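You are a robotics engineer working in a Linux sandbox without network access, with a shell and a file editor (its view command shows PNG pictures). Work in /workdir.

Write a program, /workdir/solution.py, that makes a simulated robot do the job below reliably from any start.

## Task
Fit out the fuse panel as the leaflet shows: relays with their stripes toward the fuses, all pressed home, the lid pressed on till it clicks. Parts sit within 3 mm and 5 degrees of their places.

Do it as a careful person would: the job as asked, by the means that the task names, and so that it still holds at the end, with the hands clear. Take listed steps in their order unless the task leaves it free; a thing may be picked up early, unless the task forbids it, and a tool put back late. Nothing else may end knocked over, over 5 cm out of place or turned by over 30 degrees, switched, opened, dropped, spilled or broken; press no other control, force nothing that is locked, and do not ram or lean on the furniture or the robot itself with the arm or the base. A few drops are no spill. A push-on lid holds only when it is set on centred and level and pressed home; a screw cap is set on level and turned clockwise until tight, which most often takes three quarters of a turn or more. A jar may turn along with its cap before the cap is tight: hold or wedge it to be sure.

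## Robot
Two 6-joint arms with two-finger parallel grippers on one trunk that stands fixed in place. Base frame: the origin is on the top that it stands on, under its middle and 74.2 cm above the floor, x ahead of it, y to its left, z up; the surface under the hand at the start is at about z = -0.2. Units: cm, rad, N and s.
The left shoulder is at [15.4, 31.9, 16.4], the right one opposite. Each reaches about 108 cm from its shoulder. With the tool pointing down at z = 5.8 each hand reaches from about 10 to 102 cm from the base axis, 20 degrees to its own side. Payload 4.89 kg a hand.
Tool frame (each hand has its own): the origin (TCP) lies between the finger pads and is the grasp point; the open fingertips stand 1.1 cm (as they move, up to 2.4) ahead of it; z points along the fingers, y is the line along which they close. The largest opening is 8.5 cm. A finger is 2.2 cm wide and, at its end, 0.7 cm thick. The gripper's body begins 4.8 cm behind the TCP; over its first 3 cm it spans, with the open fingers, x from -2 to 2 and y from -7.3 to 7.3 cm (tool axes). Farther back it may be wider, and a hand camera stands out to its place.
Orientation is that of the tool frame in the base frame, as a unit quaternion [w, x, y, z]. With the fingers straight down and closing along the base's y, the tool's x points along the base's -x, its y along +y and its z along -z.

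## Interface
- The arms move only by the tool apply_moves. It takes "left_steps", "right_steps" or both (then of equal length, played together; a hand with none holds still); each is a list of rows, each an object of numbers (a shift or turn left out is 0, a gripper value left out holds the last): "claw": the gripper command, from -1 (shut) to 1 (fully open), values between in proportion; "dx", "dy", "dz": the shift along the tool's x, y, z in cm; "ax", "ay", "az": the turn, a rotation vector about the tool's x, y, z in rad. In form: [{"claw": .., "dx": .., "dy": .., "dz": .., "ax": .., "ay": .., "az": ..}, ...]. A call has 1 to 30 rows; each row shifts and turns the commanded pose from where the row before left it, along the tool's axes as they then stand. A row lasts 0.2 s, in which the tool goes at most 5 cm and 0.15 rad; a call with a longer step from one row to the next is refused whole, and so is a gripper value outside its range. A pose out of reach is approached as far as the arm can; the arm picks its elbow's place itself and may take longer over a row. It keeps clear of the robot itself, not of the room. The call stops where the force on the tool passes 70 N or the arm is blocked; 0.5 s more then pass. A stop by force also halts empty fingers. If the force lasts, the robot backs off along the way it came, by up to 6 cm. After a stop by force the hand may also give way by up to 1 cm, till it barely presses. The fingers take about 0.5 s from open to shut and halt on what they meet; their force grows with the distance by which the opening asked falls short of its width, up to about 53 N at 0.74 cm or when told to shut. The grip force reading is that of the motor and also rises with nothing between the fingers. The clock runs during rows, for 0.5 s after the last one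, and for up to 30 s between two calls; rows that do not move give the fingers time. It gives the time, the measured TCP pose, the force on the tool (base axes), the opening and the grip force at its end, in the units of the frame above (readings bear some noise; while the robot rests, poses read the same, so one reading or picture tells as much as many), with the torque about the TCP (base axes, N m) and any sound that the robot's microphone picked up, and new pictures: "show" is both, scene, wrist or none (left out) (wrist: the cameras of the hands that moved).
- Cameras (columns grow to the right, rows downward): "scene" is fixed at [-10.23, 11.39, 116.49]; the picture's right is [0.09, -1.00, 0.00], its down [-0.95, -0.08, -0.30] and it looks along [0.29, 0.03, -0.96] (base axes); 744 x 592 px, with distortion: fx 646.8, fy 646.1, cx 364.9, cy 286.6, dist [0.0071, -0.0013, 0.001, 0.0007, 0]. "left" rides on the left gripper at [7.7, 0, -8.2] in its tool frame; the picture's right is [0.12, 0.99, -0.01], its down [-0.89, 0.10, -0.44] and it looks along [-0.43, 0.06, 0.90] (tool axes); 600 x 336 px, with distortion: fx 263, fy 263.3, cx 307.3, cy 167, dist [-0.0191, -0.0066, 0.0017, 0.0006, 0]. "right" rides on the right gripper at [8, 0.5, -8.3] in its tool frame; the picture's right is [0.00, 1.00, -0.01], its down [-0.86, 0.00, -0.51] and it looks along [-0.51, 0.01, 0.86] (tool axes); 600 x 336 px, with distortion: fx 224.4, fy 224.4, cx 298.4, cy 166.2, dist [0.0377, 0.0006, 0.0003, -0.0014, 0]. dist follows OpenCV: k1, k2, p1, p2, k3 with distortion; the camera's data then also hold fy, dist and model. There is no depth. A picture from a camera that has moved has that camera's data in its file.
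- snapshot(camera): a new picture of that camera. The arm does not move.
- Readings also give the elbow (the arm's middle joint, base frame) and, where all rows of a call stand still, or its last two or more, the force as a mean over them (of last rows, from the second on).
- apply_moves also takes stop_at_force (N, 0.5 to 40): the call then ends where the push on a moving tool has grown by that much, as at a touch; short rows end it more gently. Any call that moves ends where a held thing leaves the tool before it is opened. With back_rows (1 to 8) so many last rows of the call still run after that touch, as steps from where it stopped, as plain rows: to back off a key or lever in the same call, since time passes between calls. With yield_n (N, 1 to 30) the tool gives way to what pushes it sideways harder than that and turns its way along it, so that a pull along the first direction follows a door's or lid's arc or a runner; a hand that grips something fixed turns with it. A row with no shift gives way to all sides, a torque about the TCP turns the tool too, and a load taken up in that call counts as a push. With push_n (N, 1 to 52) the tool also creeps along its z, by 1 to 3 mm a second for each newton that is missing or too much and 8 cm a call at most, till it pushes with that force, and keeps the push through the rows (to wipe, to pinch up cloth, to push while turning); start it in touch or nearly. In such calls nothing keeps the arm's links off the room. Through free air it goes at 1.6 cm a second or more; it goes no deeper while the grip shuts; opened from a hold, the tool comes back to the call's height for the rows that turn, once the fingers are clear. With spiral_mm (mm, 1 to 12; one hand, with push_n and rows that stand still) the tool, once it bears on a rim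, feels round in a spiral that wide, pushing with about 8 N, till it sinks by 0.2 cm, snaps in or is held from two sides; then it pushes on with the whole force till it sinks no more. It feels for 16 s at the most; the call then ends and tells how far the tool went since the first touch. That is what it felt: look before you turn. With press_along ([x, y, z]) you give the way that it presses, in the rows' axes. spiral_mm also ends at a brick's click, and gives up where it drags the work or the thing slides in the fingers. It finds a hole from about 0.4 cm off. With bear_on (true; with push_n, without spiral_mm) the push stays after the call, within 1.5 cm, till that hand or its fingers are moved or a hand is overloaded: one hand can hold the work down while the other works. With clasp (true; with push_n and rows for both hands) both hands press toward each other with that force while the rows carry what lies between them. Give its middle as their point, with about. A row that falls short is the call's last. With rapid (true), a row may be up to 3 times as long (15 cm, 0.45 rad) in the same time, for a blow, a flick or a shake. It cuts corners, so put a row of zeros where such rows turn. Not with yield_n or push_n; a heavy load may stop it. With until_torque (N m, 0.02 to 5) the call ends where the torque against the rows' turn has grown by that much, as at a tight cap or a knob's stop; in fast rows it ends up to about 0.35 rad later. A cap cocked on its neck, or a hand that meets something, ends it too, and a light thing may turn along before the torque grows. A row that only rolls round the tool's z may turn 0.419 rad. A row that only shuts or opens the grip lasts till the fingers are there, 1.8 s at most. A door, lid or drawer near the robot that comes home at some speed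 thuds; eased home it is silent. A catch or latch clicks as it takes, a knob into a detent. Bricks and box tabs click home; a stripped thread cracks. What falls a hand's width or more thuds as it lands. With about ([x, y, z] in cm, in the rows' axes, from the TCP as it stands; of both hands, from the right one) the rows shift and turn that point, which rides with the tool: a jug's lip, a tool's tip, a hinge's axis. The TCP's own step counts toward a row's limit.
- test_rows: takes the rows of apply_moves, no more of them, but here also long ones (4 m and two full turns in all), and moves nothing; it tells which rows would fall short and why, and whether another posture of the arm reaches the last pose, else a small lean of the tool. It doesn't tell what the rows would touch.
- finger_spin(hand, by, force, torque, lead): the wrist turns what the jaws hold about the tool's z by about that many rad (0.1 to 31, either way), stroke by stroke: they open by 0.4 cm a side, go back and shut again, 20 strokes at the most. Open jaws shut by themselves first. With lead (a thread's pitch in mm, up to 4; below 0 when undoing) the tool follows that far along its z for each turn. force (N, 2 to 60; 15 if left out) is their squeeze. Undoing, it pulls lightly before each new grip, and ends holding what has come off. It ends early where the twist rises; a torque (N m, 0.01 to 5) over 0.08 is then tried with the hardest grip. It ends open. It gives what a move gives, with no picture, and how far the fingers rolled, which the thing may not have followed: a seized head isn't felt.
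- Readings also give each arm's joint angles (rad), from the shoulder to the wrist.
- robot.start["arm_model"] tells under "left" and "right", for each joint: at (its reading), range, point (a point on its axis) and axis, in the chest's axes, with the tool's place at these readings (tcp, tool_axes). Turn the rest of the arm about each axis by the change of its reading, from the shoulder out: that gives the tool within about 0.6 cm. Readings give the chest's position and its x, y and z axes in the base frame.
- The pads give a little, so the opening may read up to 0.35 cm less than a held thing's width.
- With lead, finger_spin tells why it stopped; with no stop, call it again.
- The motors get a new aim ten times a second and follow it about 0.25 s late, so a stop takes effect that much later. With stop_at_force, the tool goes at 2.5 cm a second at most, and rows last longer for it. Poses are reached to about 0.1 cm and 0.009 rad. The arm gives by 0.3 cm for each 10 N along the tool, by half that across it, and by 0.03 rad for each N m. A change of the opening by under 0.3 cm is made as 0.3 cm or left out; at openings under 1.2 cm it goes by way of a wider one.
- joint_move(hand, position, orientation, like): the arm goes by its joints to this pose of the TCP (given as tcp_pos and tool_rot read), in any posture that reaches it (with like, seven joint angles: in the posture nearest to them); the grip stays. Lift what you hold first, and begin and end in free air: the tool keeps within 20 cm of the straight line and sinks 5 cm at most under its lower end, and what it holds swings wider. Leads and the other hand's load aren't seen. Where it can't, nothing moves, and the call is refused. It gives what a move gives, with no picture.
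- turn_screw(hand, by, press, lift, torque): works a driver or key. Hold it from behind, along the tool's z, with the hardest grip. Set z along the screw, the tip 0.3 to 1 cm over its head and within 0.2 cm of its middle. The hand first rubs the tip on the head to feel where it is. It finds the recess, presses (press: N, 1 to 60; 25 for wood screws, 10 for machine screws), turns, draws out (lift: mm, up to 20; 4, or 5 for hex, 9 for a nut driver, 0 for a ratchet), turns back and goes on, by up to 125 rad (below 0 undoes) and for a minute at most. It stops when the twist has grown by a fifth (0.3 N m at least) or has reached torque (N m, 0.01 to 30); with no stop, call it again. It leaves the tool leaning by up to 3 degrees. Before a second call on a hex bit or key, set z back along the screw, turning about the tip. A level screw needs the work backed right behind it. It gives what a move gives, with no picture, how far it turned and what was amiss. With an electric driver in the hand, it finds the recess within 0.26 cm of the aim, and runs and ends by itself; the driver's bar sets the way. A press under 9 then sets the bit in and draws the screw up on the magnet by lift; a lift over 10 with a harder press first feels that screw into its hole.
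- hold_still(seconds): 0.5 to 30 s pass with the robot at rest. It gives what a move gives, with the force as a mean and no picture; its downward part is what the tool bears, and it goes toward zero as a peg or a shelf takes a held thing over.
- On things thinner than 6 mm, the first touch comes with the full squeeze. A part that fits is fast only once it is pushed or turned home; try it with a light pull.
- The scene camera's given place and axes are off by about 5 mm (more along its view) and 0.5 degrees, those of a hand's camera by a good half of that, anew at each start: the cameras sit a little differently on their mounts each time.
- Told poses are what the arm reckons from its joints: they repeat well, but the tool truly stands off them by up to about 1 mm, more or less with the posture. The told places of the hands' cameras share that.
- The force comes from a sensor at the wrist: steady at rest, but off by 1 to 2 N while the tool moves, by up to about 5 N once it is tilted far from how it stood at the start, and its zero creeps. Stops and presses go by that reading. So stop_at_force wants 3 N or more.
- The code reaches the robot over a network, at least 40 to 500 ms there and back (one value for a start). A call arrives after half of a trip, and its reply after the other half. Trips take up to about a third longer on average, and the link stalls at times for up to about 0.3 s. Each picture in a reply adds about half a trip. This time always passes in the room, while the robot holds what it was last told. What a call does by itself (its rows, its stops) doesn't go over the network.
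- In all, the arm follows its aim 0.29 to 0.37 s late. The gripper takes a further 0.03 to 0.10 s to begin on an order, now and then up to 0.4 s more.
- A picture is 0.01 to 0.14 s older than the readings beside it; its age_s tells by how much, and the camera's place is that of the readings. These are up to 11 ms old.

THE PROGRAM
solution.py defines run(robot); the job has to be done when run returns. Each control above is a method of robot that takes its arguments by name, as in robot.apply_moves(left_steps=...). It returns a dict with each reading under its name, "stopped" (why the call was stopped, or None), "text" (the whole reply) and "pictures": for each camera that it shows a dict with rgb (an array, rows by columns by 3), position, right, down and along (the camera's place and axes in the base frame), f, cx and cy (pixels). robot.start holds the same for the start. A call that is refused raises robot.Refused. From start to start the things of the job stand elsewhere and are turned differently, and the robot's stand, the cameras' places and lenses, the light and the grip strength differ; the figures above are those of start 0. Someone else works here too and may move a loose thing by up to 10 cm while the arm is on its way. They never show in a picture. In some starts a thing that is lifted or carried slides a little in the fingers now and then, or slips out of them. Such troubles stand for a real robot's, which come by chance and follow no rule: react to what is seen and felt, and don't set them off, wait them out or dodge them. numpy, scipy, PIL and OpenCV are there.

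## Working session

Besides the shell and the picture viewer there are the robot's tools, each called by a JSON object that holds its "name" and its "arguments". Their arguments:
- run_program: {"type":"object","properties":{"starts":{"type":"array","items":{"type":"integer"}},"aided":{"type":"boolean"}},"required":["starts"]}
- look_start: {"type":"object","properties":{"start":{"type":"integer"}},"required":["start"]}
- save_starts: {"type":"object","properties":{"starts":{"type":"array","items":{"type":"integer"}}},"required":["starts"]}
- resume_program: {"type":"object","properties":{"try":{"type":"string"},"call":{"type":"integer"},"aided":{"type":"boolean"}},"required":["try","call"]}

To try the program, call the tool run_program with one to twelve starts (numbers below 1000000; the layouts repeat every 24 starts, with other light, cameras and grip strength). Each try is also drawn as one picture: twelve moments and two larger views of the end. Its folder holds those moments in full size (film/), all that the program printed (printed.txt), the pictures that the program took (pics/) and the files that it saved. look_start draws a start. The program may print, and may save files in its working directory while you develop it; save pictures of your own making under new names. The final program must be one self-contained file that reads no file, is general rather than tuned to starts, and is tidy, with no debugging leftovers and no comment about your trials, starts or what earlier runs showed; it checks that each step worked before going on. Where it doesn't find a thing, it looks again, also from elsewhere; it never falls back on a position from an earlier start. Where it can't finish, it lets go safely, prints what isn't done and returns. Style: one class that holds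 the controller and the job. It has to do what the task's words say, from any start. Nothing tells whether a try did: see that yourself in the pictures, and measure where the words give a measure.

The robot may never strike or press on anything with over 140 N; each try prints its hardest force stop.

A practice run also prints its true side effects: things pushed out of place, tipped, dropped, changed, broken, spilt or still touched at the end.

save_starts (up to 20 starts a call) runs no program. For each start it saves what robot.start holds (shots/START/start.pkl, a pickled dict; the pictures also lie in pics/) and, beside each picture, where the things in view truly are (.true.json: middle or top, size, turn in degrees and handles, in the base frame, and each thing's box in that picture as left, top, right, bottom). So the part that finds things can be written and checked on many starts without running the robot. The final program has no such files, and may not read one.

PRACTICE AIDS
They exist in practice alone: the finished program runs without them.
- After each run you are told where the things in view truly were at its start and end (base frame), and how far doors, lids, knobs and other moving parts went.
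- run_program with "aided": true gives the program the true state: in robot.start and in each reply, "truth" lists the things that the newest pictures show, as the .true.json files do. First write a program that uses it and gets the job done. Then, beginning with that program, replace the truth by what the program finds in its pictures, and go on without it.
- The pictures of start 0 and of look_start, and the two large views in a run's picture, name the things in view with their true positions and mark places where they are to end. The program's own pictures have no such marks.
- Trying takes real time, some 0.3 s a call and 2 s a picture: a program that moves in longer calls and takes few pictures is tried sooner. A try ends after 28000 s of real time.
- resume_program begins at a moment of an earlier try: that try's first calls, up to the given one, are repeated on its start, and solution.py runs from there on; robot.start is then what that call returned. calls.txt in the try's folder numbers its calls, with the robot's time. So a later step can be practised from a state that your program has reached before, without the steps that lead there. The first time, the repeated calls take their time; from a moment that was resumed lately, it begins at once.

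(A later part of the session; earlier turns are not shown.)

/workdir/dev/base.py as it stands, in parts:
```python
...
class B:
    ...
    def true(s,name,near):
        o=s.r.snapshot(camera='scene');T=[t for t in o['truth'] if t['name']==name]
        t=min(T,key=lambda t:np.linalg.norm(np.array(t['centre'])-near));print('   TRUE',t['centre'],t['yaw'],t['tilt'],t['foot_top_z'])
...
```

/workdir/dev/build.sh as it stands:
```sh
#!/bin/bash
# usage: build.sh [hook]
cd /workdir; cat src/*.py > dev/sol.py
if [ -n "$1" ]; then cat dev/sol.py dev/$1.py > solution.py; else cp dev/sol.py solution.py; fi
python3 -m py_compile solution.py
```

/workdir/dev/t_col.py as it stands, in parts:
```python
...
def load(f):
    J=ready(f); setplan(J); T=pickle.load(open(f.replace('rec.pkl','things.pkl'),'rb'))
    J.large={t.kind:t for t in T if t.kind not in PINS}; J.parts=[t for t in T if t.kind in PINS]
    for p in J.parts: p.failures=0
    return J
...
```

```bash
cd /workdir && sed -n 1480,1731p solution.py
```

```text
                joints[hand], reached = self.inverse(hand, (poses @ holds[hand])[:, None] @ shift(np.outer((0, -STANDOFF - 1), Z)))
                tilt = 1 + (poses @ holds[hand])[:, 2, 2]
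                costs += np.where(reached.all(1), 0.3 * self.effort(self.joints(hand), joints[hand][:, 0]) + 3 * tilt ** 2, np.inf)
            for batch in np.array_split(np.argsort(costs), count // 50):
                batch = batch[costs[batch] < best.cost]
                if not len(batch):
                    break
                arms = {hand: self.body(hand, joints[hand][batch], openings[hand]) for hand in HANDS}
                clear = ball_gap(arms[giver].all[:, 0], arms[taker].all[:, 1]) > 2.7
                for hand in HANDS:
                    links = arms[hand].all[:, 0, :-arms[hand].hand.shape[-2]]
                    clear &= self.clearance(hand, joints[hand][batch], openings[hand]).min(1) > np.where(batch, 0.5, -0.5)
                    clear &= ball_gap(links, arms[OTHER[hand]].all[:, 0]) > 2.7
                if clear.any():
                    best = Item(cost=costs[batch[clear][0]], pose=poses[batch[clear][0]], hold=hold, opening=openings[taker])
        if best.cost == np.inf:
            raise RuntimeError("the hands find no place to meet")
        return best

    def meet(self, giver):
        """Bring the free hand in front of the head of the part that the other holds; tells where it is to grip."""
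        for _ in range(3):
            meeting = self.plan_meeting(giver)
            offering, taking = meeting.pose @ inv(self.held[giver].grip), meeting.pose @ meeting.hold
            self.travel(giver, offering)
            self.travel(OTHER[giver], taking @ shift(-(STANDOFF + 1) * Z), meeting.opening)
            if np.allclose(self.aim[giver], offering, atol=0.3):
                return self.tool(giver) @ self.held[giver].grip @ meeting.hold
        raise RuntimeError("the arms keep getting in each other's way")

    def measure_grip(self, hand, views):
        """How a part sits in the fingers. It takes clear signs in the pictures to overrule what was thought."""
        part, tool = self.held[hand], self.tool(hand)
        size, pose = self.size(part), tool @ part.grip
        for view in views:
            self.appraise(view, [])
        shape, printed = self.box_score(views, size, part.colour.tone), self.print_score(views, part.kind, part.colour, pose)
        to_head = shift(-size * Z / 2)
        expected = self.by_stripe(printed, pose) @ inv(to_head)

        def score(poses):
            moved = norm((poses - expected)[:, :3, 3] @ tool[:3, :3] * (1, 2, 1), axis=1)
            turned = norm((poses - expected)[:, :3, :3], axis=(1, 2))
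            return shape(poses) + 0.5 * printed(poses @ to_head) - 0.22 * np.hypot(moved, 1.2 * turned)
        slid = self.fit_box(score, expected, (0.35, 0.2), tool[:3, 1])[0]
        options = np.array([expected, slid, self.fit_box(score, slid, (0.1, 0.1))[0]])
        return self.centred(part, inv(tool) @ options[np.argmax(score(options) - (0, 0.04, 0.12))] @ to_head, self.opening(hand))

    def hand_over(self, giver):
        """Let the other hand take a part by its head."""
        part, taker = self.held[giver], OTHER[giver]
        self.meet(giver)
        part.grip = self.measure_grip(giver, [self.look(hand) for hand in HANDS])
        if not self.passable(part):
            raise RuntimeError(f"the {part.kind} has slid too far in the fingers")
        goal = self.meet(giver)
        if self.creep(taker, goal) > (0.6 if part.kind == "fuse" else 0.35):
            raise RuntimeError("the taking fingers met something")
        self.close_on(taker, part, self.tool(giver) @ part.grip)
        del self.way_out[taker]
        self.release(giver, 1.6)
        self.line(giver, self.aim[giver] @ shift(-STANDOFF * Z), 1.5)
        self.held[taker].grip = self.measure_grip(taker, [self.look(hand) for hand in HANDS])
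        return taker

    # ------------------------------------------------------------------ pressing home

    def hover(self, hand, homes):
        """Bring what a hand holds over the handiest of the poses in which it may end; tells which."""
        thing = self.held[hand]
        choice = self.best_reach(hand, homes @ inv(thing.grip), np.zeros(len(homes)), thing.width, [self.leaflet_box(0.3)])
        if choice.hand is None:
            raise RuntimeError(f"the {hand} hand cannot bring the {thing.kind} to its place")
        self.travel(hand, shift(STANDOFF * Z) @ choice.goal, onward=choice.goal)
        return choice.goal @ thing.grip

    def feel_in(self, hand, home, engagement):
        """Lower what a hand holds, feel for the way in and push; tells whether it went in."""
        goal, clicks = home @ inv(self.held[hand].grip), self.clicks
        if self.creep(hand, shift((engagement + 0.3) * Z) @ goal) > 0.6:
            return False
        caught = self.play(hand, [STILL] * 3, push_n=12, spiral_mm=4, press_along=(-self.tool(hand)[2, :3]).tolist())
        self.aim[hand] = self.tool(hand)

        def deep():
            return (self.tool(hand) - goal)[2, 3] < 0.58 * engagement
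        if self.clicks == clicks and (caught or deep()):
            self.push(hand, 36, goal[2, 3])
        if self.clicks == clicks:
            if not (deep() and self.is_held_in(hand)):
                return False
            self.push(hand, 58, goal[2, 3] + 0.2)
        return True

    def press_on(self, hand, home, engagement):
        """Press on the head of what is not quite home; tells whether it is home then. Parted fingers cushion the snap."""
        goals = home @ spin(Z, (-np.pi / 2, np.pi / 2)) @ shift(-self.tip(PARTED) * Z)
        choice = None
        for side in HANDS:
            choice = self.best_reach(side, goals, np.full(2, 3.0 * (side != hand)), PARTED, [self.leaflet_box(0.3)], choice)
        if choice.hand is None:
            return False
        hand, goal, clicks = choice.hand, choice.goal, self.clicks
        self.approach(choice, PARTED)
        if 0 < self.creep(hand, shift(-0.6 * Z) @ goal) < engagement + 0.8 and self.clicks == clicks:
            self.push(hand, 62, goal[2, 3] - 0.5)
        proud = (self.tool(hand) - goal)[2, 3]
        self.line(hand, shift(Z) @ self.aim[hand], 0.5, pressing=True)
        self.back_out(hand)
        return self.clicks > clicks or abs(proud) < 0.12

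    def plug_in(self, hand, seat):
        part, clicks = self.held[hand], self.clicks
        homes = self.seat_pose(seat, hand) @ spin(Z, [0] if part.kind == "relay" else [0, np.pi])
        engagement = BELOW_BODY[part.kind][2] * self.scale
        for attempt in range(2):
            self.hover(hand, homes)
            slid, turned = map(norm, step_between(part.grip, self.measure_grip(hand, [self.look(hand)])))
            if attempt or slid > 0.3 or turned > 0.13:
                side_view = self.look_at((self.tool(hand) @ part.grip)[:3, 3], (-0.8, INWARD[hand], 0.6), 17, [OTHER[hand]])
                part.grip = self.measure_grip(hand, [side_view, self.look(hand)])
            if not self.by_head(part.grip):
                raise RuntimeError(f"the {part.kind} does not sit right in the fingers")
            home = self.hover(hand, homes)
            if self.feel_in(hand, home, engagement):
                break
            self.back_out(hand)
        else:
            raise RuntimeError(f"the {part.kind} does not go into its socket")
        self.release(hand, 0.9)
        self.lost_at = home[:3, 3]
        self.back_out(hand)
        if self.clicks == clicks and not self.press_on(hand, home, engagement):
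            raise RuntimeError(f"the {part.kind} did not go home")
        part.pose, self.seated[seat] = home, part

    # ------------------------------------------------------------------ the job

    def fit_seat(self, seat):
        """Find the part for a seat, get it by its head and plug it in."""
        for _ in range(4):
            part = self.locate(seat)
            choice = self.plan_grasp(part)
            part.failures += 1
            if choice.hand is None or (choice.cost > 6 and part.failures % 3 == 0):
                self.shove_clear(part)
                continue
            hand = self.pick_up(part, choice)
            if self.by_head(self.held[hand].grip):
                return self.plug_in(hand, seat)
            if self.passable(self.held[hand]):
                return self.plug_in(self.hand_over(hand), seat)
            self.set_down(hand)
        raise RuntimeError("there is no good hold on the part")

    def check_seats(self):
        """Look at the fitted parts side by side. Two that turn out to be mixed up are taken out again."""
        view, seats = self.look_at(self.panel[:3, 3], Z, 26, down=self.panel[:3, 1], loyalty=20), list(self.seated)
        self.appraise(view, [])
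        seen = [self.colour_at([view], self.seat_pose(seat)[:3, 3]) for seat in seats]
        for colour in seen:
            colour.light = colour.tone[0] - self.wood[view.hand][0]
        gaps = np.array([[self.colour_gap(colour, self.plan[seat]) ** 2 for seat in seats] for colour in seen])
        gains = np.add.outer(gaps.diagonal(), gaps.diagonal()) - gaps - gaps.T
        if gains.max() > 0.7:
            pair = [self.seated.pop(seats[i]) for i in divmod(gains.argmax(), len(seats))]
            pair[0].colour, pair[1].colour = pair[1].colour, pair[0].colour
            self.parts += pair
            for part in pair:
                self.set_down(self.pick_up(part, self.plan_grasp(part)))

    def fit_lid(self):
        lid = self.locate_lid()
        hand, clicks = self.pick_up(lid, self.plan_grasp(lid)), self.clicks
        engagement = (PANEL_HEIGHT - LEDGE_HEIGHT) * self.scale
        height = (BELOW_BODY["lid"][2] + BODY["lid"][2]) * self.scale - engagement
        home = self.hover(hand, self.panel_for[hand] @ frame(height * Z, -Z, Y) @ spin(Z, (0, np.pi)))
        if not self.feel_in(hand, home, engagement):
            raise RuntimeError("the lid does not go on")
        self.large["lid"] = self.release(hand, 1.5)
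        self.back_out(hand)
        if self.clicks == clicks and not self.press_on(hand, home, engagement):
            raise RuntimeError("the lid did not click")
        self.lid_on = True

    def recover(self, afresh):
        """After a setback: get the hands into free air and empty, and to start afresh, the arms to rest."""
        for hand in HANDS:
            self.back_out(hand)
        for hand in HANDS * afresh:
            self.make_room(hand, self.arm_balls(OTHER[hand]), 15)
        for hand in HANDS:
            if self.held[hand]:
                self.set_down(hand)

    def let_go(self, hand):
        """The last resort: lower what a hand holds straight down until it rests, and leave it there."""
        with suppress(RuntimeError, self.robot.Refused):
            self.creep(hand, shift((self.table - self.aim[hand][2, 3]) * Z) @ self.aim[hand])
            self.release(hand, 1.5)
            self.back_out(hand)

    def insist(self, tries, step, *arguments):
        """Try a step until it works; tells whether it did."""
        for attempt in range(tries):
            try:
                self.recover(afresh=attempt > 1)
                step(*arguments)
                return True
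            except (RuntimeError, ValueError, self.robot.Refused) as setback:
                print(f"{step.__name__}{list(arguments)}: {setback}")
                self.aim = {hand: self.tool(hand) for hand in HANDS}
                self.setbacks += 1
        return False

    def get_bearings(self):
        """Find the panel and the leaflet, calibrate both cameras on them, and look over the bench."""
        for hand in HANDS:
            self.line(hand, shift(max(38 - self.aim[hand][2, 3], 0) * Z * (self.panel is None)) @ self.aim[hand])
        wide = self.find_landmarks()
        for hand in (wide.hand, OTHER[wide.hand]):
            self.study_panel(hand)
            wide.pose = wide.told @ self.lens[wide.hand]
            self.leaflet = self.find_leaflet(wide) or self.leaflet
            self.study_leaflet(hand)
        self.survey()

    def stand_clear(self):
        over_panel = np.insert(self.panel[:3, 3] + np.outer((0, 12), Z), 3, 15, 1)
        if not all([self.make_room(hand, over_panel, 5) for hand in HANDS]):
            raise RuntimeError("an arm finds no way to stand aside")

    def work(self):
        """The leaflet's steps in their order: the relays, the middle row, the front row, the lid."""
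        if self.insist(4, self.get_bearings):
            for row, _ in product(range(3), range(3)):
                empty = [seat for seat in SEATS if seat[0] <= row and seat not in self.seated]
                if sum(self.insist(4, self.fit_seat, seat) for seat in empty if self.setbacks < 40):
                    self.insist(2, self.check_seats)
            if len(self.seated) == len(SEATS):
                self.insist(6, self.fit_lid)
            self.insist(3, self.stand_clear)
        for hand in HANDS:
            if self.held[hand]:
                self.let_go(hand)
        missing = [f"the {self.seat_kind(seat)} in row {seat[0] + 1}, place {seat[1] + 1}" for seat in SEATS if seat not in self.seated]
        missing += ["the lid"] * (not self.lid_on)
        print("Not done: " + "; ".join(missing) if missing else "The panel is fitted out and its lid is on.")


def run(robot):
    FusePanelFitter(robot).work()
```

```bash
cd /workdir && cat dev/off.py dev/t_shove.py dev/log.py dev/resume.py dev/mont.py; ls shots | head -40 | tr '\n' ' '; ls runs/039_start163/pics/*.png | tail -70 | xargs -n1 basename | tr '\n' ' '
```

```text
import sys,pickle,glob,time,re
sys.path.insert(0,'/workdir/dev')
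from sol import *
np.set_printoptions(precision=2,suppress=True,linewidth=190)
def runs(pat='runs/01*'):
    return sorted(glob.glob('/workdir/'+pat+'/rec.pkl'))
def opened(f):
    d=pickle.load(open(f,'rb'))
    class R: start=d['start']
    J=FusePanelFitter(R); J.data=d; J.name=f.split('/')[-2]
    return J
def view(J,r):
    p=dict(r['picture'],rgb=cv2.imdecode(r['picture']['rgb'],1))
    J.reply=r['reply']; J.robot.snapshot=lambda camera:{'pictures':{camera:p}}
    v=J.look(r['hand']); v.tag=r['tag']; v.truth=r['truth']; v.reply=r['reply']; return v
def views(J,tag,hand=None):
    return [view(J,r) for r in J.data['rec'] if (r['tag']==tag or r['tag'][0]==tag) and hand in (None,r['hand'])]
def mont(ims,n,f='/workdir/tmp/a.png',s=1):
    h=max(i.shape[0] for i in ims);w=max(i.shape[1] for i in ims)
    ims=[np.pad(i if i.ndim==3 else np.dstack([i]*3),((0,h-i.shape[0]+2),(0,w-i.shape[1]+2),(0,0))) for i in ims]
    ims+= [0*ims[0]]*(-len(ims)%n)
    m=np.vstack([np.hstack(ims[i:i+n]) for i in range(0,len(ims),n)]).clip(0,255).astype(np.uint8)
    if s!=1: m=cv2.resize(m,None,fx=s,fy=s,interpolation=cv2.INTER_AREA if s<1 else cv2.INTER_CUBIC)
    cv2.imwrite(f,m[...,::-1])
import os
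def allruns(): return [f for f in runs()+runs('old/011*') if 'start40' not in f and not re.search('011_start3[12]',f)]
def ready(f):
    J=opened(f); c=f.replace('rec.pkl','cal.pkl')
    if os.path.exists(c): vars(J).update(pickle.load(open(c,'rb'))); return J
    w=views(J,'wide'); J.panel=J.find_panel(w[0]); J.scale=.96; J.pal={}
    for h in ('right','left'): J.calibrate(h,views(J,'cal',h))
    J.leaflet=J.find_leaflet(views(J,'wide')[1])
    for h in ('right','left'):
        v=views(J,'leaf',h)
        if v: J.pal[h]=J.read_leaflet(v[0])
        else:
            m={k:np.median(np.vstack([x.picture['rgb'][:200].reshape(-1,3) for x in views(J,'survey',k)])+.1,0) for k in HANDS}
            g=J.white['right']*m['left']/m['right']; J.white[h]=g/g.mean(); J.pal[h]=J.pal['right']/J.white['right']*J.white[h]
    pickle.dump({k:vars(J)[k] for k in 'panel scale table lens panel_for leaflet white pal mounts'.split()},open(c,'wb'))
    return J
import sys; sys.path.insert(0,'/workdir/dev')
from r2 import *
J=open2('46')
for n,pt in ((66,(23.5,-3.9,0)),(70,(23.5,-3.9,0)),(70,(.3,30.8,0))):
    at(J,J.pics[n]); p=min(J.parts,key=lambda p:norm(J.middle(p)-pt)); t=time.time(); b=J.plan_shove(p); print(J.middle(p),J.table,vars(b),time.time()-t)
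d='/workdir/runs/015_start43'; S=stream(d)
class R: start=next(S); Refused=ValueError
J=FusePanelFitter(R); r=next(r for r in S if r.get('n')==44); at(J,r)
q=J.inverse('right',J.aim['right']@shift(7*Z))[0]; J.reply['right_joint angles']=np.insert(q,2,0)
J.approach=lambda c,o:print(vars(c), J.route('left',J.inverse('left',c.goal@shift(-7*Z))[0],4) is not None); J.creep=lambda *a:0
J.hold_down('left',J.large['relay holder'],np.array([31.7,-17,1]))


def run(robot):
    import pickle, time, copy, traceback, builtins
    J = FusePanelFitter(robot); rec = []; t0 = time.time(); stack = []; log = open('log.txt', 'w'); out = open('rec2.pkl', 'wb')
    np.set_printoptions(precision=2, suppress=True, linewidth=200)
    KEYS = 'panel scale table lens panel_for leaflet white wood held large parts seated plan aim headroom hunches dead_ends'.split()
    pickle.dump(dict(robot.start), out)
    def say(*a): log.write('%4d %4d ' % (J.reply['time'], time.time() - t0) + ' ' * len(stack) + ' '.join(map(str, a)) + '\n'); log.flush()
    def state(): return dict({k: vars(J)[k] for k in KEYS}, mounts={h: [J.mount(h)] for h in HANDS}, reply={k: v for k, v in J.reply.items() if k not in ('pictures', 'truth', 'text')})
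    class R:
        start = robot.start; Refused = robot.Refused; n = 0; calls = 0
        @staticmethod
        def snapshot(camera):
            o = robot.snapshot(camera=camera); p = o['pictures'][camera]; R.calls += 1
            pickle.dump(dict(n=R.n, call=R.calls, tag=tuple(stack), hand=camera, picture=dict(p, rgb=cv2.imencode('.png', p['rgb'])[1]), truth=o.get('truth'), state=state()), out); out.flush()
            p['n'] = R.n; R.n += 1
            return o
        @staticmethod
        def apply_moves(**k):
            o = robot.apply_moves(**k); R.calls += 1; h = 'left' if 'left_steps' in k else 'right'
            F = max(norm(o[s + '_force']) for s in HANDS)
            if o['stopped'] or o.get('heard') or 'push_n' in k or F > 12:
                say('*call', R.calls, h, {a: b for a, b in k.items() if 'steps' not in a and a != 'press_along'}, (o["stopped"] or "").split("): ")[-1][:60], o.get("heard"), o[h + '_tcp_pos'], 'F', o[h + '_force'], 'w', o[h + '_gripper_width'], [v for a, v in o.items() if 'went' in a])
            return o
    J.robot = R
    globals()["print"] = lambda *a: say(*a) if a[0] == "nudge" else builtins.print(*a)
    def short(a):
        if isinstance(a, list) and a and hasattr(a[0], 'picture'): return 'pics%s' % [v.picture['n'] for v in a]
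        if isinstance(a, list): return '[%s]' % ', '.join(map(short, a[:3])) + ('+%d' % (len(a) - 3) if len(a) > 3 else '')
        if isinstance(a, tuple) and isinstance(a[0], list): return short(a[0]) + ' ?%d' % len(a[1]) * bool(a[1])
        if hasattr(a, 'kind'):
            c = getattr(a, 'colour', None)
            return '%s%s q%.2f %s' % (a.kind, J.middle(a).round(1), a.quality, '' if c is None else 'h%d' % np.degrees(c.hue) if c.saturation > .25 else 'L%.2f' % c.light)
        if hasattr(a, 'goal'): return '%s c%.1f o%.1f' % (a.hand, a.cost, a.opening)
        if hasattr(a, 'hold'): return 'c%.1f %s' % (a.cost, a.pose[:3, 3].round(0))
        if isinstance(a, np.ndarray): return str(a[..., :3, 3].reshape(-1, 3)[0] if a.ndim > 1 else a)
        return '.' if isinstance(a, Item) else '%.2f' % a if isinstance(a, float) else str(a)
    def wrap(name):
        f = getattr(J, name)
        def g(*a, **k):
            head = name + ' ' + ' '.join(map(short, a)); before = {h: t.grip.copy() for h, t in J.held.items() if t}
            if name in OUTER: say(head, 'call', R.calls, 'pic', R.n)
            stack.append(name)
            try: r = f(*a, **k)
            except Exception as e:
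                if not getattr(e, 'told', 0): say('!!', name, e, 'call', R.calls, 'pic', R.n); e.told = 1; pickle.dump(dict(fail=str(e), call=R.calls, tag=tuple(stack), state=state()), out)
                raise
            finally: stack.pop()
            if name == 'measure_grip': d, w = step_between(before[a[0]], r); say(head, d, w)
            elif name not in OUTER: say(head, '->', short(r))
            return r
        g.__name__ = name; setattr(J, name, g)
    OUTER = 'get_bearings survey fit_seat fit_lid pick_up set_down shove_clear hand_over plug_in stand_clear check_seats'.split()
    for name in OUTER + 'note_parts find_lid plan_grasp plan_meeting measure_grip feel_in press_on calibrate is_held_in hold_down'.split():
        if hasattr(J, name): wrap(name)
    try: J.work()
    except Exception: say(traceback.format_exc()); print(traceback.format_exc()[-600:])
    say('END'); print('sim %d real %d pics %d' % (J.reply['time'], time.time() - t0, R.n))
"""resume.py RUN PIC BODYFILE : builds solution.py = sol + log hook that restores the state of that picture and runs BODYFILE"""
import sys,base64,zlib,subprocess,textwrap; sys.path.insert(0,'/workdir/dev')
subprocess.run(['/workdir/dev/build.sh'])
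from r2 import *
J=open2(sys.argv[1]); st=dict(J.pics[int(sys.argv[2])]['state']); st.pop('reply'); st.pop('aim')
s0=J.robot.start; base={'arm_model':s0['arm_model'],'chest position':s0['chest position']}
blob=base64.b64encode(zlib.compress(pickle.dumps((st,base)))).decode()
h=open('/workdir/dev/log.py').read()
h=h.replace("    J = FusePanelFitter(robot);","""    import base64, zlib
    st, base = pickle.loads(zlib.decompress(base64.b64decode('%s')))
    fake = dict(position=[0, 0, 0], along=[0, 0, 1], down=[0, 1, 0])
    robot.start.update(base, pictures={k: fake for k in HANDS})
    J = FusePanelFitter(robot); vars(J).update(st);"""%blob)
h=h.replace("    try: J.work()\n","    try:\n"+textwrap.indent(open(sys.argv[3]).read(),'        '))
open('/workdir/dev/_res.py','w').write(h); subprocess.run(['/workdir/dev/build.sh','_res'])
import sys,pickle,cv2,numpy as np
d=sys.argv[1];ims=[]
for n in sys.argv[2:]:
    im=list(pickle.load(open(f'{d}/{n}.pkl','rb'))['pictures'].values())[0]['rgb'][::-1,::-1,::-1]
    im=cv2.resize((255*(im[:,120:480]/255.)**.8).astype(np.uint8),(414,386),interpolation=cv2.INTER_CUBIC);cv2.putText(im,n,(5,380),0,.7,(0,0,255),2);ims.append(im)
while len(ims)%3: ims.append(ims[0]*0)
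cv2.imwrite('tmp/a.png',np.vstack([np.hstack(ims[i:i+3]) for i in range(0,len(ims),3)]))
0 1 10 11 12 13 14 15 16 17 18 19 2 20 21 22 23 24 3 37 4 43 48 5 6 7 8 9 520_right.png 524_right.png 536_right.png 539_right.png 541_right.png 548_left.png 549_right.png 554_left.png 555_right.png 560_left.png 574_left.png 576_left.png 578_left.png 580_left.png 582_left.png 586_left.png 594_left.png 595_right.png 601_left.png 602_right.png 607_right.png 620_right.png 622_right.png 627_right.png 636_left.png 637_right.png 642_left.png 643_right.png 645_left.png 654_left.png 657_left.png 661_left.png 669_left.png 670_right.png 677_left.png 678_right.png 681_right.png 693_right.png 695_right.png 701_left.png 711_left.png 712_right.png 719_left.png 720_right.png 725_right.png 739_left.png 741_left.png 743_left.png 745_left.png 749_left.png 751_left.png 755_left.png 757_left.png 759_right.png 764_left.png 766_left.png 768_left.png 770_left.png 774_left.png 776_left.png 780_left.png 782_left.png 784_left.png 786_left.png 788_left.png 790_left.png 794_left.png 796_left.png 800_left.png 803_left.png 
```

{"name": "save_starts", "arguments": {"starts": [163]}}

```text
shots/163: start.pkl, pics/000_scene.true.json, pics/000_right.true.json, pics/000_left.true.json
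```

```bash
cd /workdir && cat dev/r2.py; python3 - <<'E'
import cv2,numpy as np,json
d='runs/039_start163/pics/'
ns=['574_left','576_left','578_left','654_left','657_left','739_left','741_left','800_left']
ims=[]
for n in ns:
    im=cv2.imread(d+n+'.png'); cv2.putText(im,n,(5,325),0,.7,(0,255,255),2); ims.append(im)
cv2.imwrite('tmp/a.png',np.vstack([np.hstack(ims[i:i+2]) for i in range(0,8,2)]))
for k in ('scene','left','right'):
    t=json.load(open(f'shots/163/pics/000_{k}.true.json'))
    for x in (t if isinstance(t,list) else t.get('things',t)): print(k,str(x)[:200])
E
ls -d runs/*start19 runs/*start43 runs/*start67 runs/*start91 runs/*start115 runs/*start139
```

```text
import sys; sys.path.insert(0,'/workdir/dev')
from t_find import *
def stream(d):
    with open(d+'/rec2.pkl','rb') as f:
        try:
            while 1: yield pickle.load(f)
        except (EOFError,pickle.UnpicklingError): return
def open2(d):
    if not os.path.isdir(d): d=os.path.dirname(sorted(glob.glob('/workdir/runs/*_start'+d+'/rec2.pkl'))[-1])
    S=list(stream(d))
    class R: start=S[0]; Refused=ValueError
    J=FusePanelFitter(R); J.pics=[r for r in S[1:] if 'n' in r]; J.fails=[r for r in S[1:] if 'fail' in r]; J.name=d.split('/')[-1]; return J
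def at(J,r):
    import copy
    vars(J).update(copy.deepcopy(r['state']))
def pic(J,n):
    r=J.pics[n]; at(J,r); p=dict(r['picture'],rgb=cv2.imdecode(r['picture']['rgb'],1))
    J.robot.snapshot=lambda camera:{'pictures':{camera:p}}
    v=J.look(r['hand']); v.tag=r['tag']; v.truth=r['truth']; v.n=n; return v
def true_pose(J,t,near):
    """true pose of a part, with the symmetric variant nearest to a guess (axis & centre only are sure)"""
    return t
def held_err(J,hand,T):
    p=J.held[hand]; P=J.tool(hand)@p.grip; L=(BODY[p.kind][2]+BELOW_BODY[p.kind][2])*J.scale; c=carry(P,[(0,0,L/2)])[0]
    T=[t for t in T or [] if t['name'].split()[-1]==p.kind and norm(c-t['centre'])<3]
    if not T: return None
    t=T[0]; return (t['centre']-c)@J.tool(hand)[:3,:3], t['tilt']-np.degrees(np.arccos(np.clip(-P[2,2],-1,1)))
def groups(J):
    """in-hand picture groups"""
    out=[];i=0
    while i<len(J.pics):
        r=J.pics[i]; H=[h for h,t in r['state']['held'].items() if t and t.kind!='lid']; g=[i]
        if H:
            if i+1<len(J.pics) and J.pics[i+1]['tag']==r['tag'] and J.pics[i+1]['hand']!=r['hand'] and (r['hand']=='left' or 'plug_in' in r['tag']): g.append(i+1)
            out.append((H[0],g))
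        i=g[-1]+1
    return out
if __name__=='__main__':
    J=open2(sys.argv[1]); ims=[];line=''
    for h,g in groups(J):
        V=[pic(J,n) for n in g]; e=held_err(J,h,sum([v.truth or [] for v in V],[])); p=J.held[h]; p.pose=J.tool(h)@p.grip
        line+='%3d %s %s | '%(g[0],p.kind[0],'-' if e is None else '%5.2f %5.2f %5.2f %3d'%(*e[0],e[1]))
        if 'plug_in' in V[0].tag: print(line); line=''
        ims+=[draw(J,v,p,75,1.5) for v in V]
    mont(ims[:80],10)
scene {'name': 'blade fuse', 'centre': [15.0, 14.5, 0.0], 'size': [2.7, 0.8, 3.2], 'yaw': -46.0, 'tilt': 90, 'foot_top_z': [-0.5, 0.4], 'box': [329, 403, 345, 417]}
scene {'name': 'blade fuse', 'centre': [49.2, 11.1, 0.0], 'size': [2.7, 0.8, 3.2], 'yaw': -104.0, 'tilt': 90, 'foot_top_z': [-0.5, 0.4], 'box': [250, 273, 266, 289]}
scene {'name': 'blade fuse', 'centre': [40.3, 7.8, 0.0], 'size': [2.7, 0.8, 3.2], 'yaw': 15.0, 'tilt': 90, 'foot_top_z': [-0.5, 0.4], 'box': [283, 292, 301, 309]}
scene {'name': 'blade fuse', 'centre': [14.8, 48.8, 0.0], 'size': [2.7, 0.8, 3.2], 'yaw': -142.0, 'tilt': 90, 'foot_top_z': [-0.5, 0.4], 'box': [196, 508, 212, 528]}
scene {'name': 'blade fuse', 'centre': [35.9, 20.7, 0.0], 'size': [2.7, 0.8, 3.2], 'yaw': -130.0, 'tilt': 90, 'foot_top_z': [-0.5, 0.4], 'box': [249, 344, 263, 360]}
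scene {'name': 'blade fuse', 'centre': [9.5, 22.4, 0.0], 'size': [2.7, 0.8, 3.2], 'yaw': 121.0, 'tilt': 90, 'foot_top_z': [-0.5, 0.4], 'box': [315, 446, 332, 462]}
scene {'name': 'blade fuse', 'centre': [44.4, 31.4, 0.0], 'size': [2.7, 0.8, 3.2], 'yaw': 180.0, 'tilt': 90, 'foot_top_z': [-0.5, 0.4], 'box': [185, 343, 204, 361]}
scene {'name': 'blade fuse', 'centre': [12.4, 29.6, 0.0], 'size': [2.7, 0.8, 3.2], 'yaw': -173.0, 'tilt': 90, 'foot_top_z': [-0.5, 0.4], 'box': [278, 456, 296, 474]}
scene {'name': 'blade fuse', 'centre': [44.2, 16.2, 0.0], 'size': [2.7, 0.8, 3.2], 'yaw': -56.0, 'tilt': 90, 'foot_top_z': [-0.5, 0.4], 'box': [243, 304, 260, 319]}
scene {'name': 'cube relay', 'centre': [17.9, -4.2, 0.8], 'size': [2.6, 2.6, 3.5], 'yaw': -122.0, 'tilt': 90, 'foot_top_z': [-0.5, 2.1], 'box': [386, 338, 404, 352]}
scene {'name': 'cube relay', 'centre': [48.7, 0.8, 0.8], 'size': [2.6, 2.6, 3.5], 'yaw': 80.0, 'tilt': 90, 'foot_top_z': [-0.5, 2.1], 'box': [285, 245, 304, 262]}
scene {'name': 'cube relay', 'centre': [15.4, -18.4, 0.8], 'size': [2.6, 2.6, 3.5], 'yaw': 157.0, 'tilt': 90, 'foot_top_z': [-0.5, 2.1], 'box': [443, 304, 460, 323]}
scene {'name': 'cube relay', 'centre': [31.7, -17.1, 2.3], 'size': [2.6, 2.6, 3.5], 'yaw': -3.0, 'tilt': 0, 'foot_top_z': [0.5, 4.0], 'box': [394, 252, 410, 270]}
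scene {'name': 'cube relay', 'centre': [21.7, -12.2, 0.8], 'size': [2.6, 2.6, 3.5], 'yaw': -9.0, 'tilt': 90, 'foot_top_z': [-0.5, 2.1], 'box': [406, 301, 422, 320]}
scene {'name': 'panel lid', 'centre': [47.4, -21.6, 2.7], 'size': [19.4, 13.3, 6.3], 'yaw': -81.0, 'tilt': 0, 'foot_top_z': [-0.5, 5.9], 'box': [325, 151, 423, 249]}
scene {'name': 'fuse panel leaflet', 'centre': [64.3, 10.2, 12.1], 'size': [39.8, 18.3, 25.1], 'yaw': -79.0, 'tilt': 0, 'foot_top_z': [-0.5, 24.7], 'box': [109, 95, 309, 318]}
left {'name': 'blade fuse', 'centre': [15.0, 14.5, 0.0], 'size': [2.7, 0.8, 3.2], 'yaw': -46.0, 'tilt': 90, 'foot_top_z': [-0.5, 0.4]}
left {'name': 'blade fuse', 'centre': [49.2, 11.1, 0.0], 'size': [2.7, 0.8, 3.2], 'yaw': -104.0, 'tilt': 90, 'foot_top_z': [-0.5, 0.4], 'box': [210, 84, 231, 108]}
left {'name': 'blade fuse', 'centre': [40.3, 7.8, 0.0], 'size': [2.7, 0.8, 3.2], 'yaw': 15.0, 'tilt': 90, 'foot_top_z': [-0.5, 0.4], 'box': [165, 15, 196, 44]}
left {'name': 'blade fuse', 'centre': [14.8, 48.8, 0.0], 'size': [2.7, 0.8, 3.2], 'yaw': -142.0, 'tilt': 90, 'foot_top_z': [-0.5, 0.4]}
left {'name': 'blade fuse', 'centre': [35.9, 20.7, 0.0], 'size': [2.7, 0.8, 3.2], 'yaw': -130.0, 'tilt': 90, 'foot_top_z': [-0.5, 0.4], 'box': [269, -6, 282, 3]}
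left {'name': 'blade fuse', 'centre': [9.5, 22.4, 0.0], 'size': [2.7, 0.8, 3.2], 'yaw': 121.0, 'tilt': 90, 'foot_top_z': [-0.5, 0.4]}
left {'name': 'blade fuse', 'centre': [44.4, 31.4, 0.0], 'size': [2.7, 0.8, 3.2], 'yaw': 180.0, 'tilt': 90, 'foot_top_z': [-0.5, 0.4], 'box': [343, 47, 368, 70]}
left {'name': 'blade fuse', 'centre': [12.4, 29.6, 0.0], 'size': [2.7, 0.8, 3.2], 'yaw': -173.0, 'tilt': 90, 'foot_top_z': [-0.5, 0.4]}
left {'name': 'blade fuse', 'centre': [44.2, 16.2, 0.0], 'size': [2.7, 0.8, 3.2], 'yaw': -56.0, 'tilt': 90, 'foot_top_z': [-0.5, 0.4], 'box': [233, 44, 262, 74]}
left {'name': 'cube relay', 'centre': [17.9, -4.2, 0.8], 'size': [2.6, 2.6, 3.5], 'yaw': -122.0, 'tilt': 90, 'foot_top_z': [-0.5, 2.1]}
left {'name': 'cube relay', 'centre': [48.7, 0.8, 0.8], 'size': [2.6, 2.6, 3.5], 'yaw': 80.0, 'tilt': 90, 'foot_top_z': [-0.5, 2.1], 'box': [131, 85, 165, 108]}
left {'name': 'cube relay', 'centre': [15.4, -18.4, 0.8], 'size': [2.6, 2.6, 3.5], 'yaw': 157.0, 'tilt': 90, 'foot_top_z': [-0.5, 2.1]}
left {'name': 'cube relay', 'centre': [31.7, -17.1, 2.3], 'size': [2.6, 2.6, 3.5], 'yaw': -3.0, 'tilt': 0, 'foot_top_z': [0.5, 4.0]}
left {'name': 'cube relay', 'centre': [21.7, -12.2, 0.8], 'size': [2.6, 2.6, 3.5], 'yaw': -9.0, 'tilt': 90, 'foot_top_z': [-0.5, 2.1]}
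left {'name': 'panel lid', 'centre': [47.4, -21.6, 2.7], 'size': [19.4, 13.3, 6.3], 'yaw': -81.0, 'tilt': 0, 'foot_top_z': [-0.5, 5.9], 'box': [-3, 24, 93, 142]}
left {'name': 'fuse panel leaflet', 'centre': [64.3, 10.2, 12.1], 'size': [39.8, 18.3, 25.1], 'yaw': -79.0, 'tilt': 0, 'foot_top_z': [-0.5, 24.7], 'box': [29, 109, 371, 346]}
right {'name': 'blade fuse', 'centre': [15.0, 14.5, 0.0], 'size': [2.7, 0.8, 3.2], 'yaw': -46.0, 'tilt': 90, 'foot_top_z': [-0.5, 0.4]}
right {'name': 'blade fuse', 'centre': [49.2, 11.1, 0.0], 'size': [2.7, 0.8, 3.2], 'yaw': -104.0, 'tilt': 90, 'foot_top_z': [-0.5, 0.4], 'box': [513, 45, 543, 72]}
right {'name': 'blade fuse', 'centre': [40.3, 7.8, 0.0], 'size': [2.7, 0.8, 3.2], 'yaw': 15.0, 'tilt': 90, 'foot_top_z': [-0.5, 0.4], 'box': [508, -18, 536, 2]}
right {'name': 'blade fuse', 'centre': [14.8, 48.8, 0.0], 'size': [2.7, 0.8, 3.2], 'yaw': -142.0, 'tilt': 90, 'foot_top_z': [-0.5, 0.4]}
right {'name': 'blade fuse', 'centre': [35.9, 20.7, 0.0], 'size': [2.7, 0.8, 3.2], 'yaw': -130.0, 'tilt': 90, 'foot_top_z': [-0.5, 0.4]}
right {'name': 'blade fuse', 'centre': [9.5, 22.4, 0.0], 'size': [2.7, 0.8, 3.2], 'yaw': 121.0, 'tilt': 90, 'foot_top_z': [-0.5, 0.4]}
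right {'name': 'blade fuse', 'centre': [44.4, 31.4, 0.0], 'size': [2.7, 0.8, 3.2], 'yaw': 180.0, 'tilt': 90, 'foot_top_z': [-0.5, 0.4]}
right {'name': 'blade fuse', 'centre': [12.4, 29.6, 0.0], 'size': [2.7, 0.8, 3.2], 'yaw': -173.0, 'tilt': 90, 'foot_top_z': [-0.5, 0.4]}
right {'name': 'blade fuse', 'centre': [44.2, 16.2, 0.0], 'size': [2.7, 0.8, 3.2], 'yaw': -56.0, 'tilt': 90, 'foot_top_z': [-0.5, 0.4], 'box': [560, 5, 589, 39]}
right {'name': 'cube relay', 'centre': [17.9, -4.2, 0.8], 'size': [2.6, 2.6, 3.5], 'yaw': -122.0, 'tilt': 90, 'foot_top_z': [-0.5, 2.1]}
right {'name': 'cube relay', 'centre': [48.7, 0.8, 0.8], 'size': [2.6, 2.6, 3.5], 'yaw': 80.0, 'tilt': 90, 'foot_top_z': [-0.5, 2.1], 'box': [440, 37, 473, 61]}
right {'name': 'cube relay', 'centre': [15.4, -18.4, 0.8], 'size': [2.6, 2.6, 3.5], 'yaw': 157.0, 'tilt': 90, 'foot_top_z': [-0.5, 2.1]}
right {'name': 'cube relay', 'centre': [31.7, -17.1, 2.3], 'size': [2.6, 2.6, 3.5], 'yaw': -3.0, 'tilt': 0, 'foot_top_z': [0.5, 4.0]}
right {'name': 'cube relay', 'centre': [21.7, -12.2, 0.8], 'size': [2.6, 2.6, 3.5], 'yaw': -9.0, 'tilt': 90, 'foot_top_z': [-0.5, 2.1]}
right {'name': 'panel lid', 'centre': [47.4, -21.6, 2.7], 'size': [19.4, 13.3, 6.3], 'yaw': -81.0, 'tilt': 0, 'foot_top_z': [-0.5, 5.9], 'box': [221, -20, 375, 86]}
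right {'name': 'fuse panel leaflet', 'centre': [64.3, 10.2, 12.1], 'size': [39.8, 18.3, 25.1], 'yaw': -79.0, 'tilt': 0, 'foot_top_z': [-0.5, 24.7], 'box': [363, 83, 625, 325]}
runs/013_start43
runs/015_start43
runs/018_start43
runs/037_start139ls: cannot access 'runs/*start19': No such file or directory
ls: cannot access 'runs/*start67': No such file or directory
ls: cannot access 'runs/*start91': No such file or directory
ls: cannot access 'runs/*start115': No such file or directory
```

View /workdir/tmp/a.png

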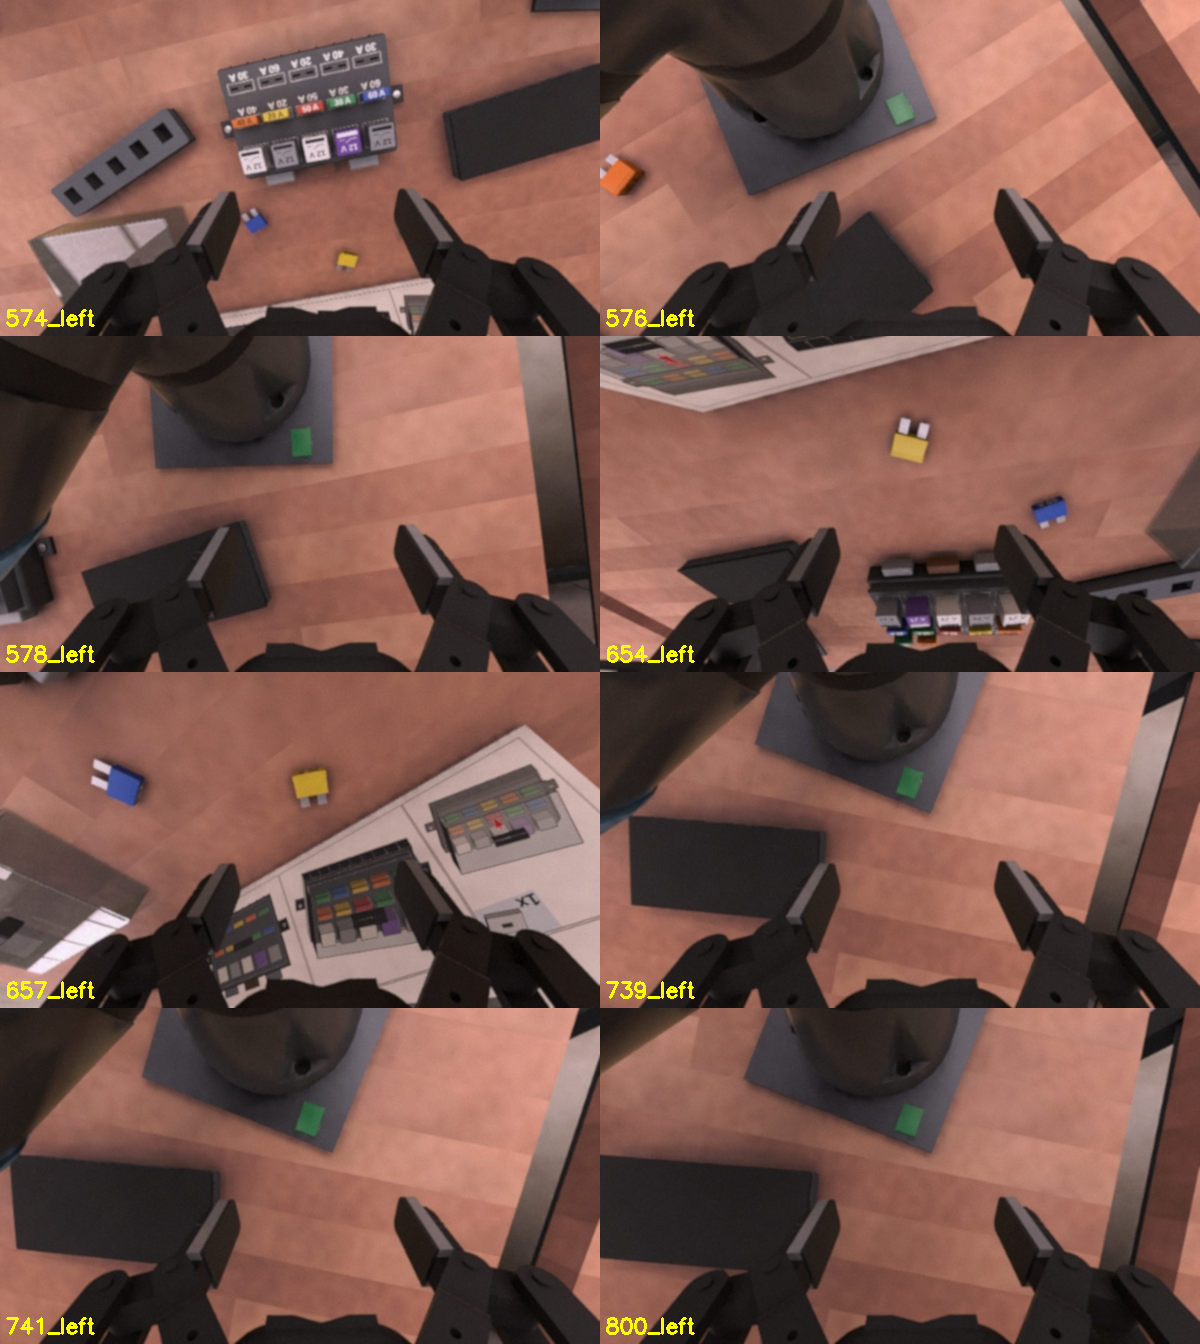

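```bash
cd /workdir && python3 - <<'E'
import pickle,numpy as np
for s in (163,19,43):
    d=pickle.load(open(f'shots/{s}/start.pkl','rb'))
    print(s,[np.add(d['arm_model'][h]['point'][0],d['chest position']) for h in ('left','right')])
E
grep -n "fuse\[ *1[2-6]\.[0-9]* *4[6-9]\|shove\|!!" runs/037_start139/log.txt | cut -c1-220 | head -40; echo; grep -n "fuse\[ *1[2-6]\.[0-9]* *4[6-9]\|shove\|!!" runs/018_start43/log.txt | cut -c1-220 | head -20; ls runs/039_start163/pics/*.png | xargs -n1 basename | awk -F_ '$1>330 && $1<575' | tr '\n' ' '
```

```text
163 [array([ 6.  , 42.01, 16.4 ]), array([  6.  , -41.99,  16.4 ])]
19 [array([ 6.01, 42.02, 16.4 ]), array([  6.01, -41.98,  16.4 ])]
43 [array([ 6.  , 41.99, 16.4 ]), array([  6.  , -42.01,  16.4 ])]
111: 571  544  note_parts pics[69, 70] [14.31 49.34 -0.02] 8 -> [fuse[14.4 49.3 -0. ] q0.84 h129]
112: 571  544  plan_grasp fuse[14.4 49.3 -0. ] q0.84 h129 -> left c11.5 o5.0
113: 571  544  pick_up fuse[14.4 49.3 -0. ] q0.84 h129 left c11.5 o5.0 call 284 pic 71
122: 668  610   !! pick_up the jaws did not close on the fuse call 324 pic 78

104: 630  561  note_parts pics[74, 75] [14.38 49.33 -0.03] 8 -> [fuse[14.3 49.3 -0. ] q0.82 h141]
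105: 630  561  plan_grasp fuse[14.3 49.3 -0. ] q0.82 h141 -> left c12.0 o5.0
106: 630  561  pick_up fuse[14.3 49.3 -0. ] q0.82 h141 left c12.0 o5.0 call 292 pic 76
259:1396 1225  !! fit_lid the lid does not go on call 659 pic 153
267:1463 1287  !! fit_lid the lid does not go on call 684 pic 157
275:1527 1350  !! fit_lid the lid does not go on call 707 pic 161
283:1593 1410  !! fit_lid the lid does not go on call 731 pic 165
291:1657 1469  !! fit_lid the lid does not go on call 754 pic 169
337_right.png 339_left.png 341_left.png 345_right.png 355_left.png 357_left.png 359_left.png 368_left.png 369_right.png 374_left.png 375_right.png 378_right.png 391_right.png 393_right.png 397_right.png 409_left.png 411_left.png 414_left.png 421_right.png 423_right.png 426_right.png 433_left.png 434_right.png 439_left.png 440_right.png 445_left.png 457_left.png 459_left.png 463_left.png 471_left.png 472_right.png 478_left.png 479_right.png 482_right.png 493_right.png 495_right.png 498_left.png 508_left.png 509_right.png 519_left.png 520_right.png 524_right.png 536_right.png 539_right.png 541_right.png 548_left.png 549_right.png 554_left.png 555_right.png 560_left.png 574_left.png 
```

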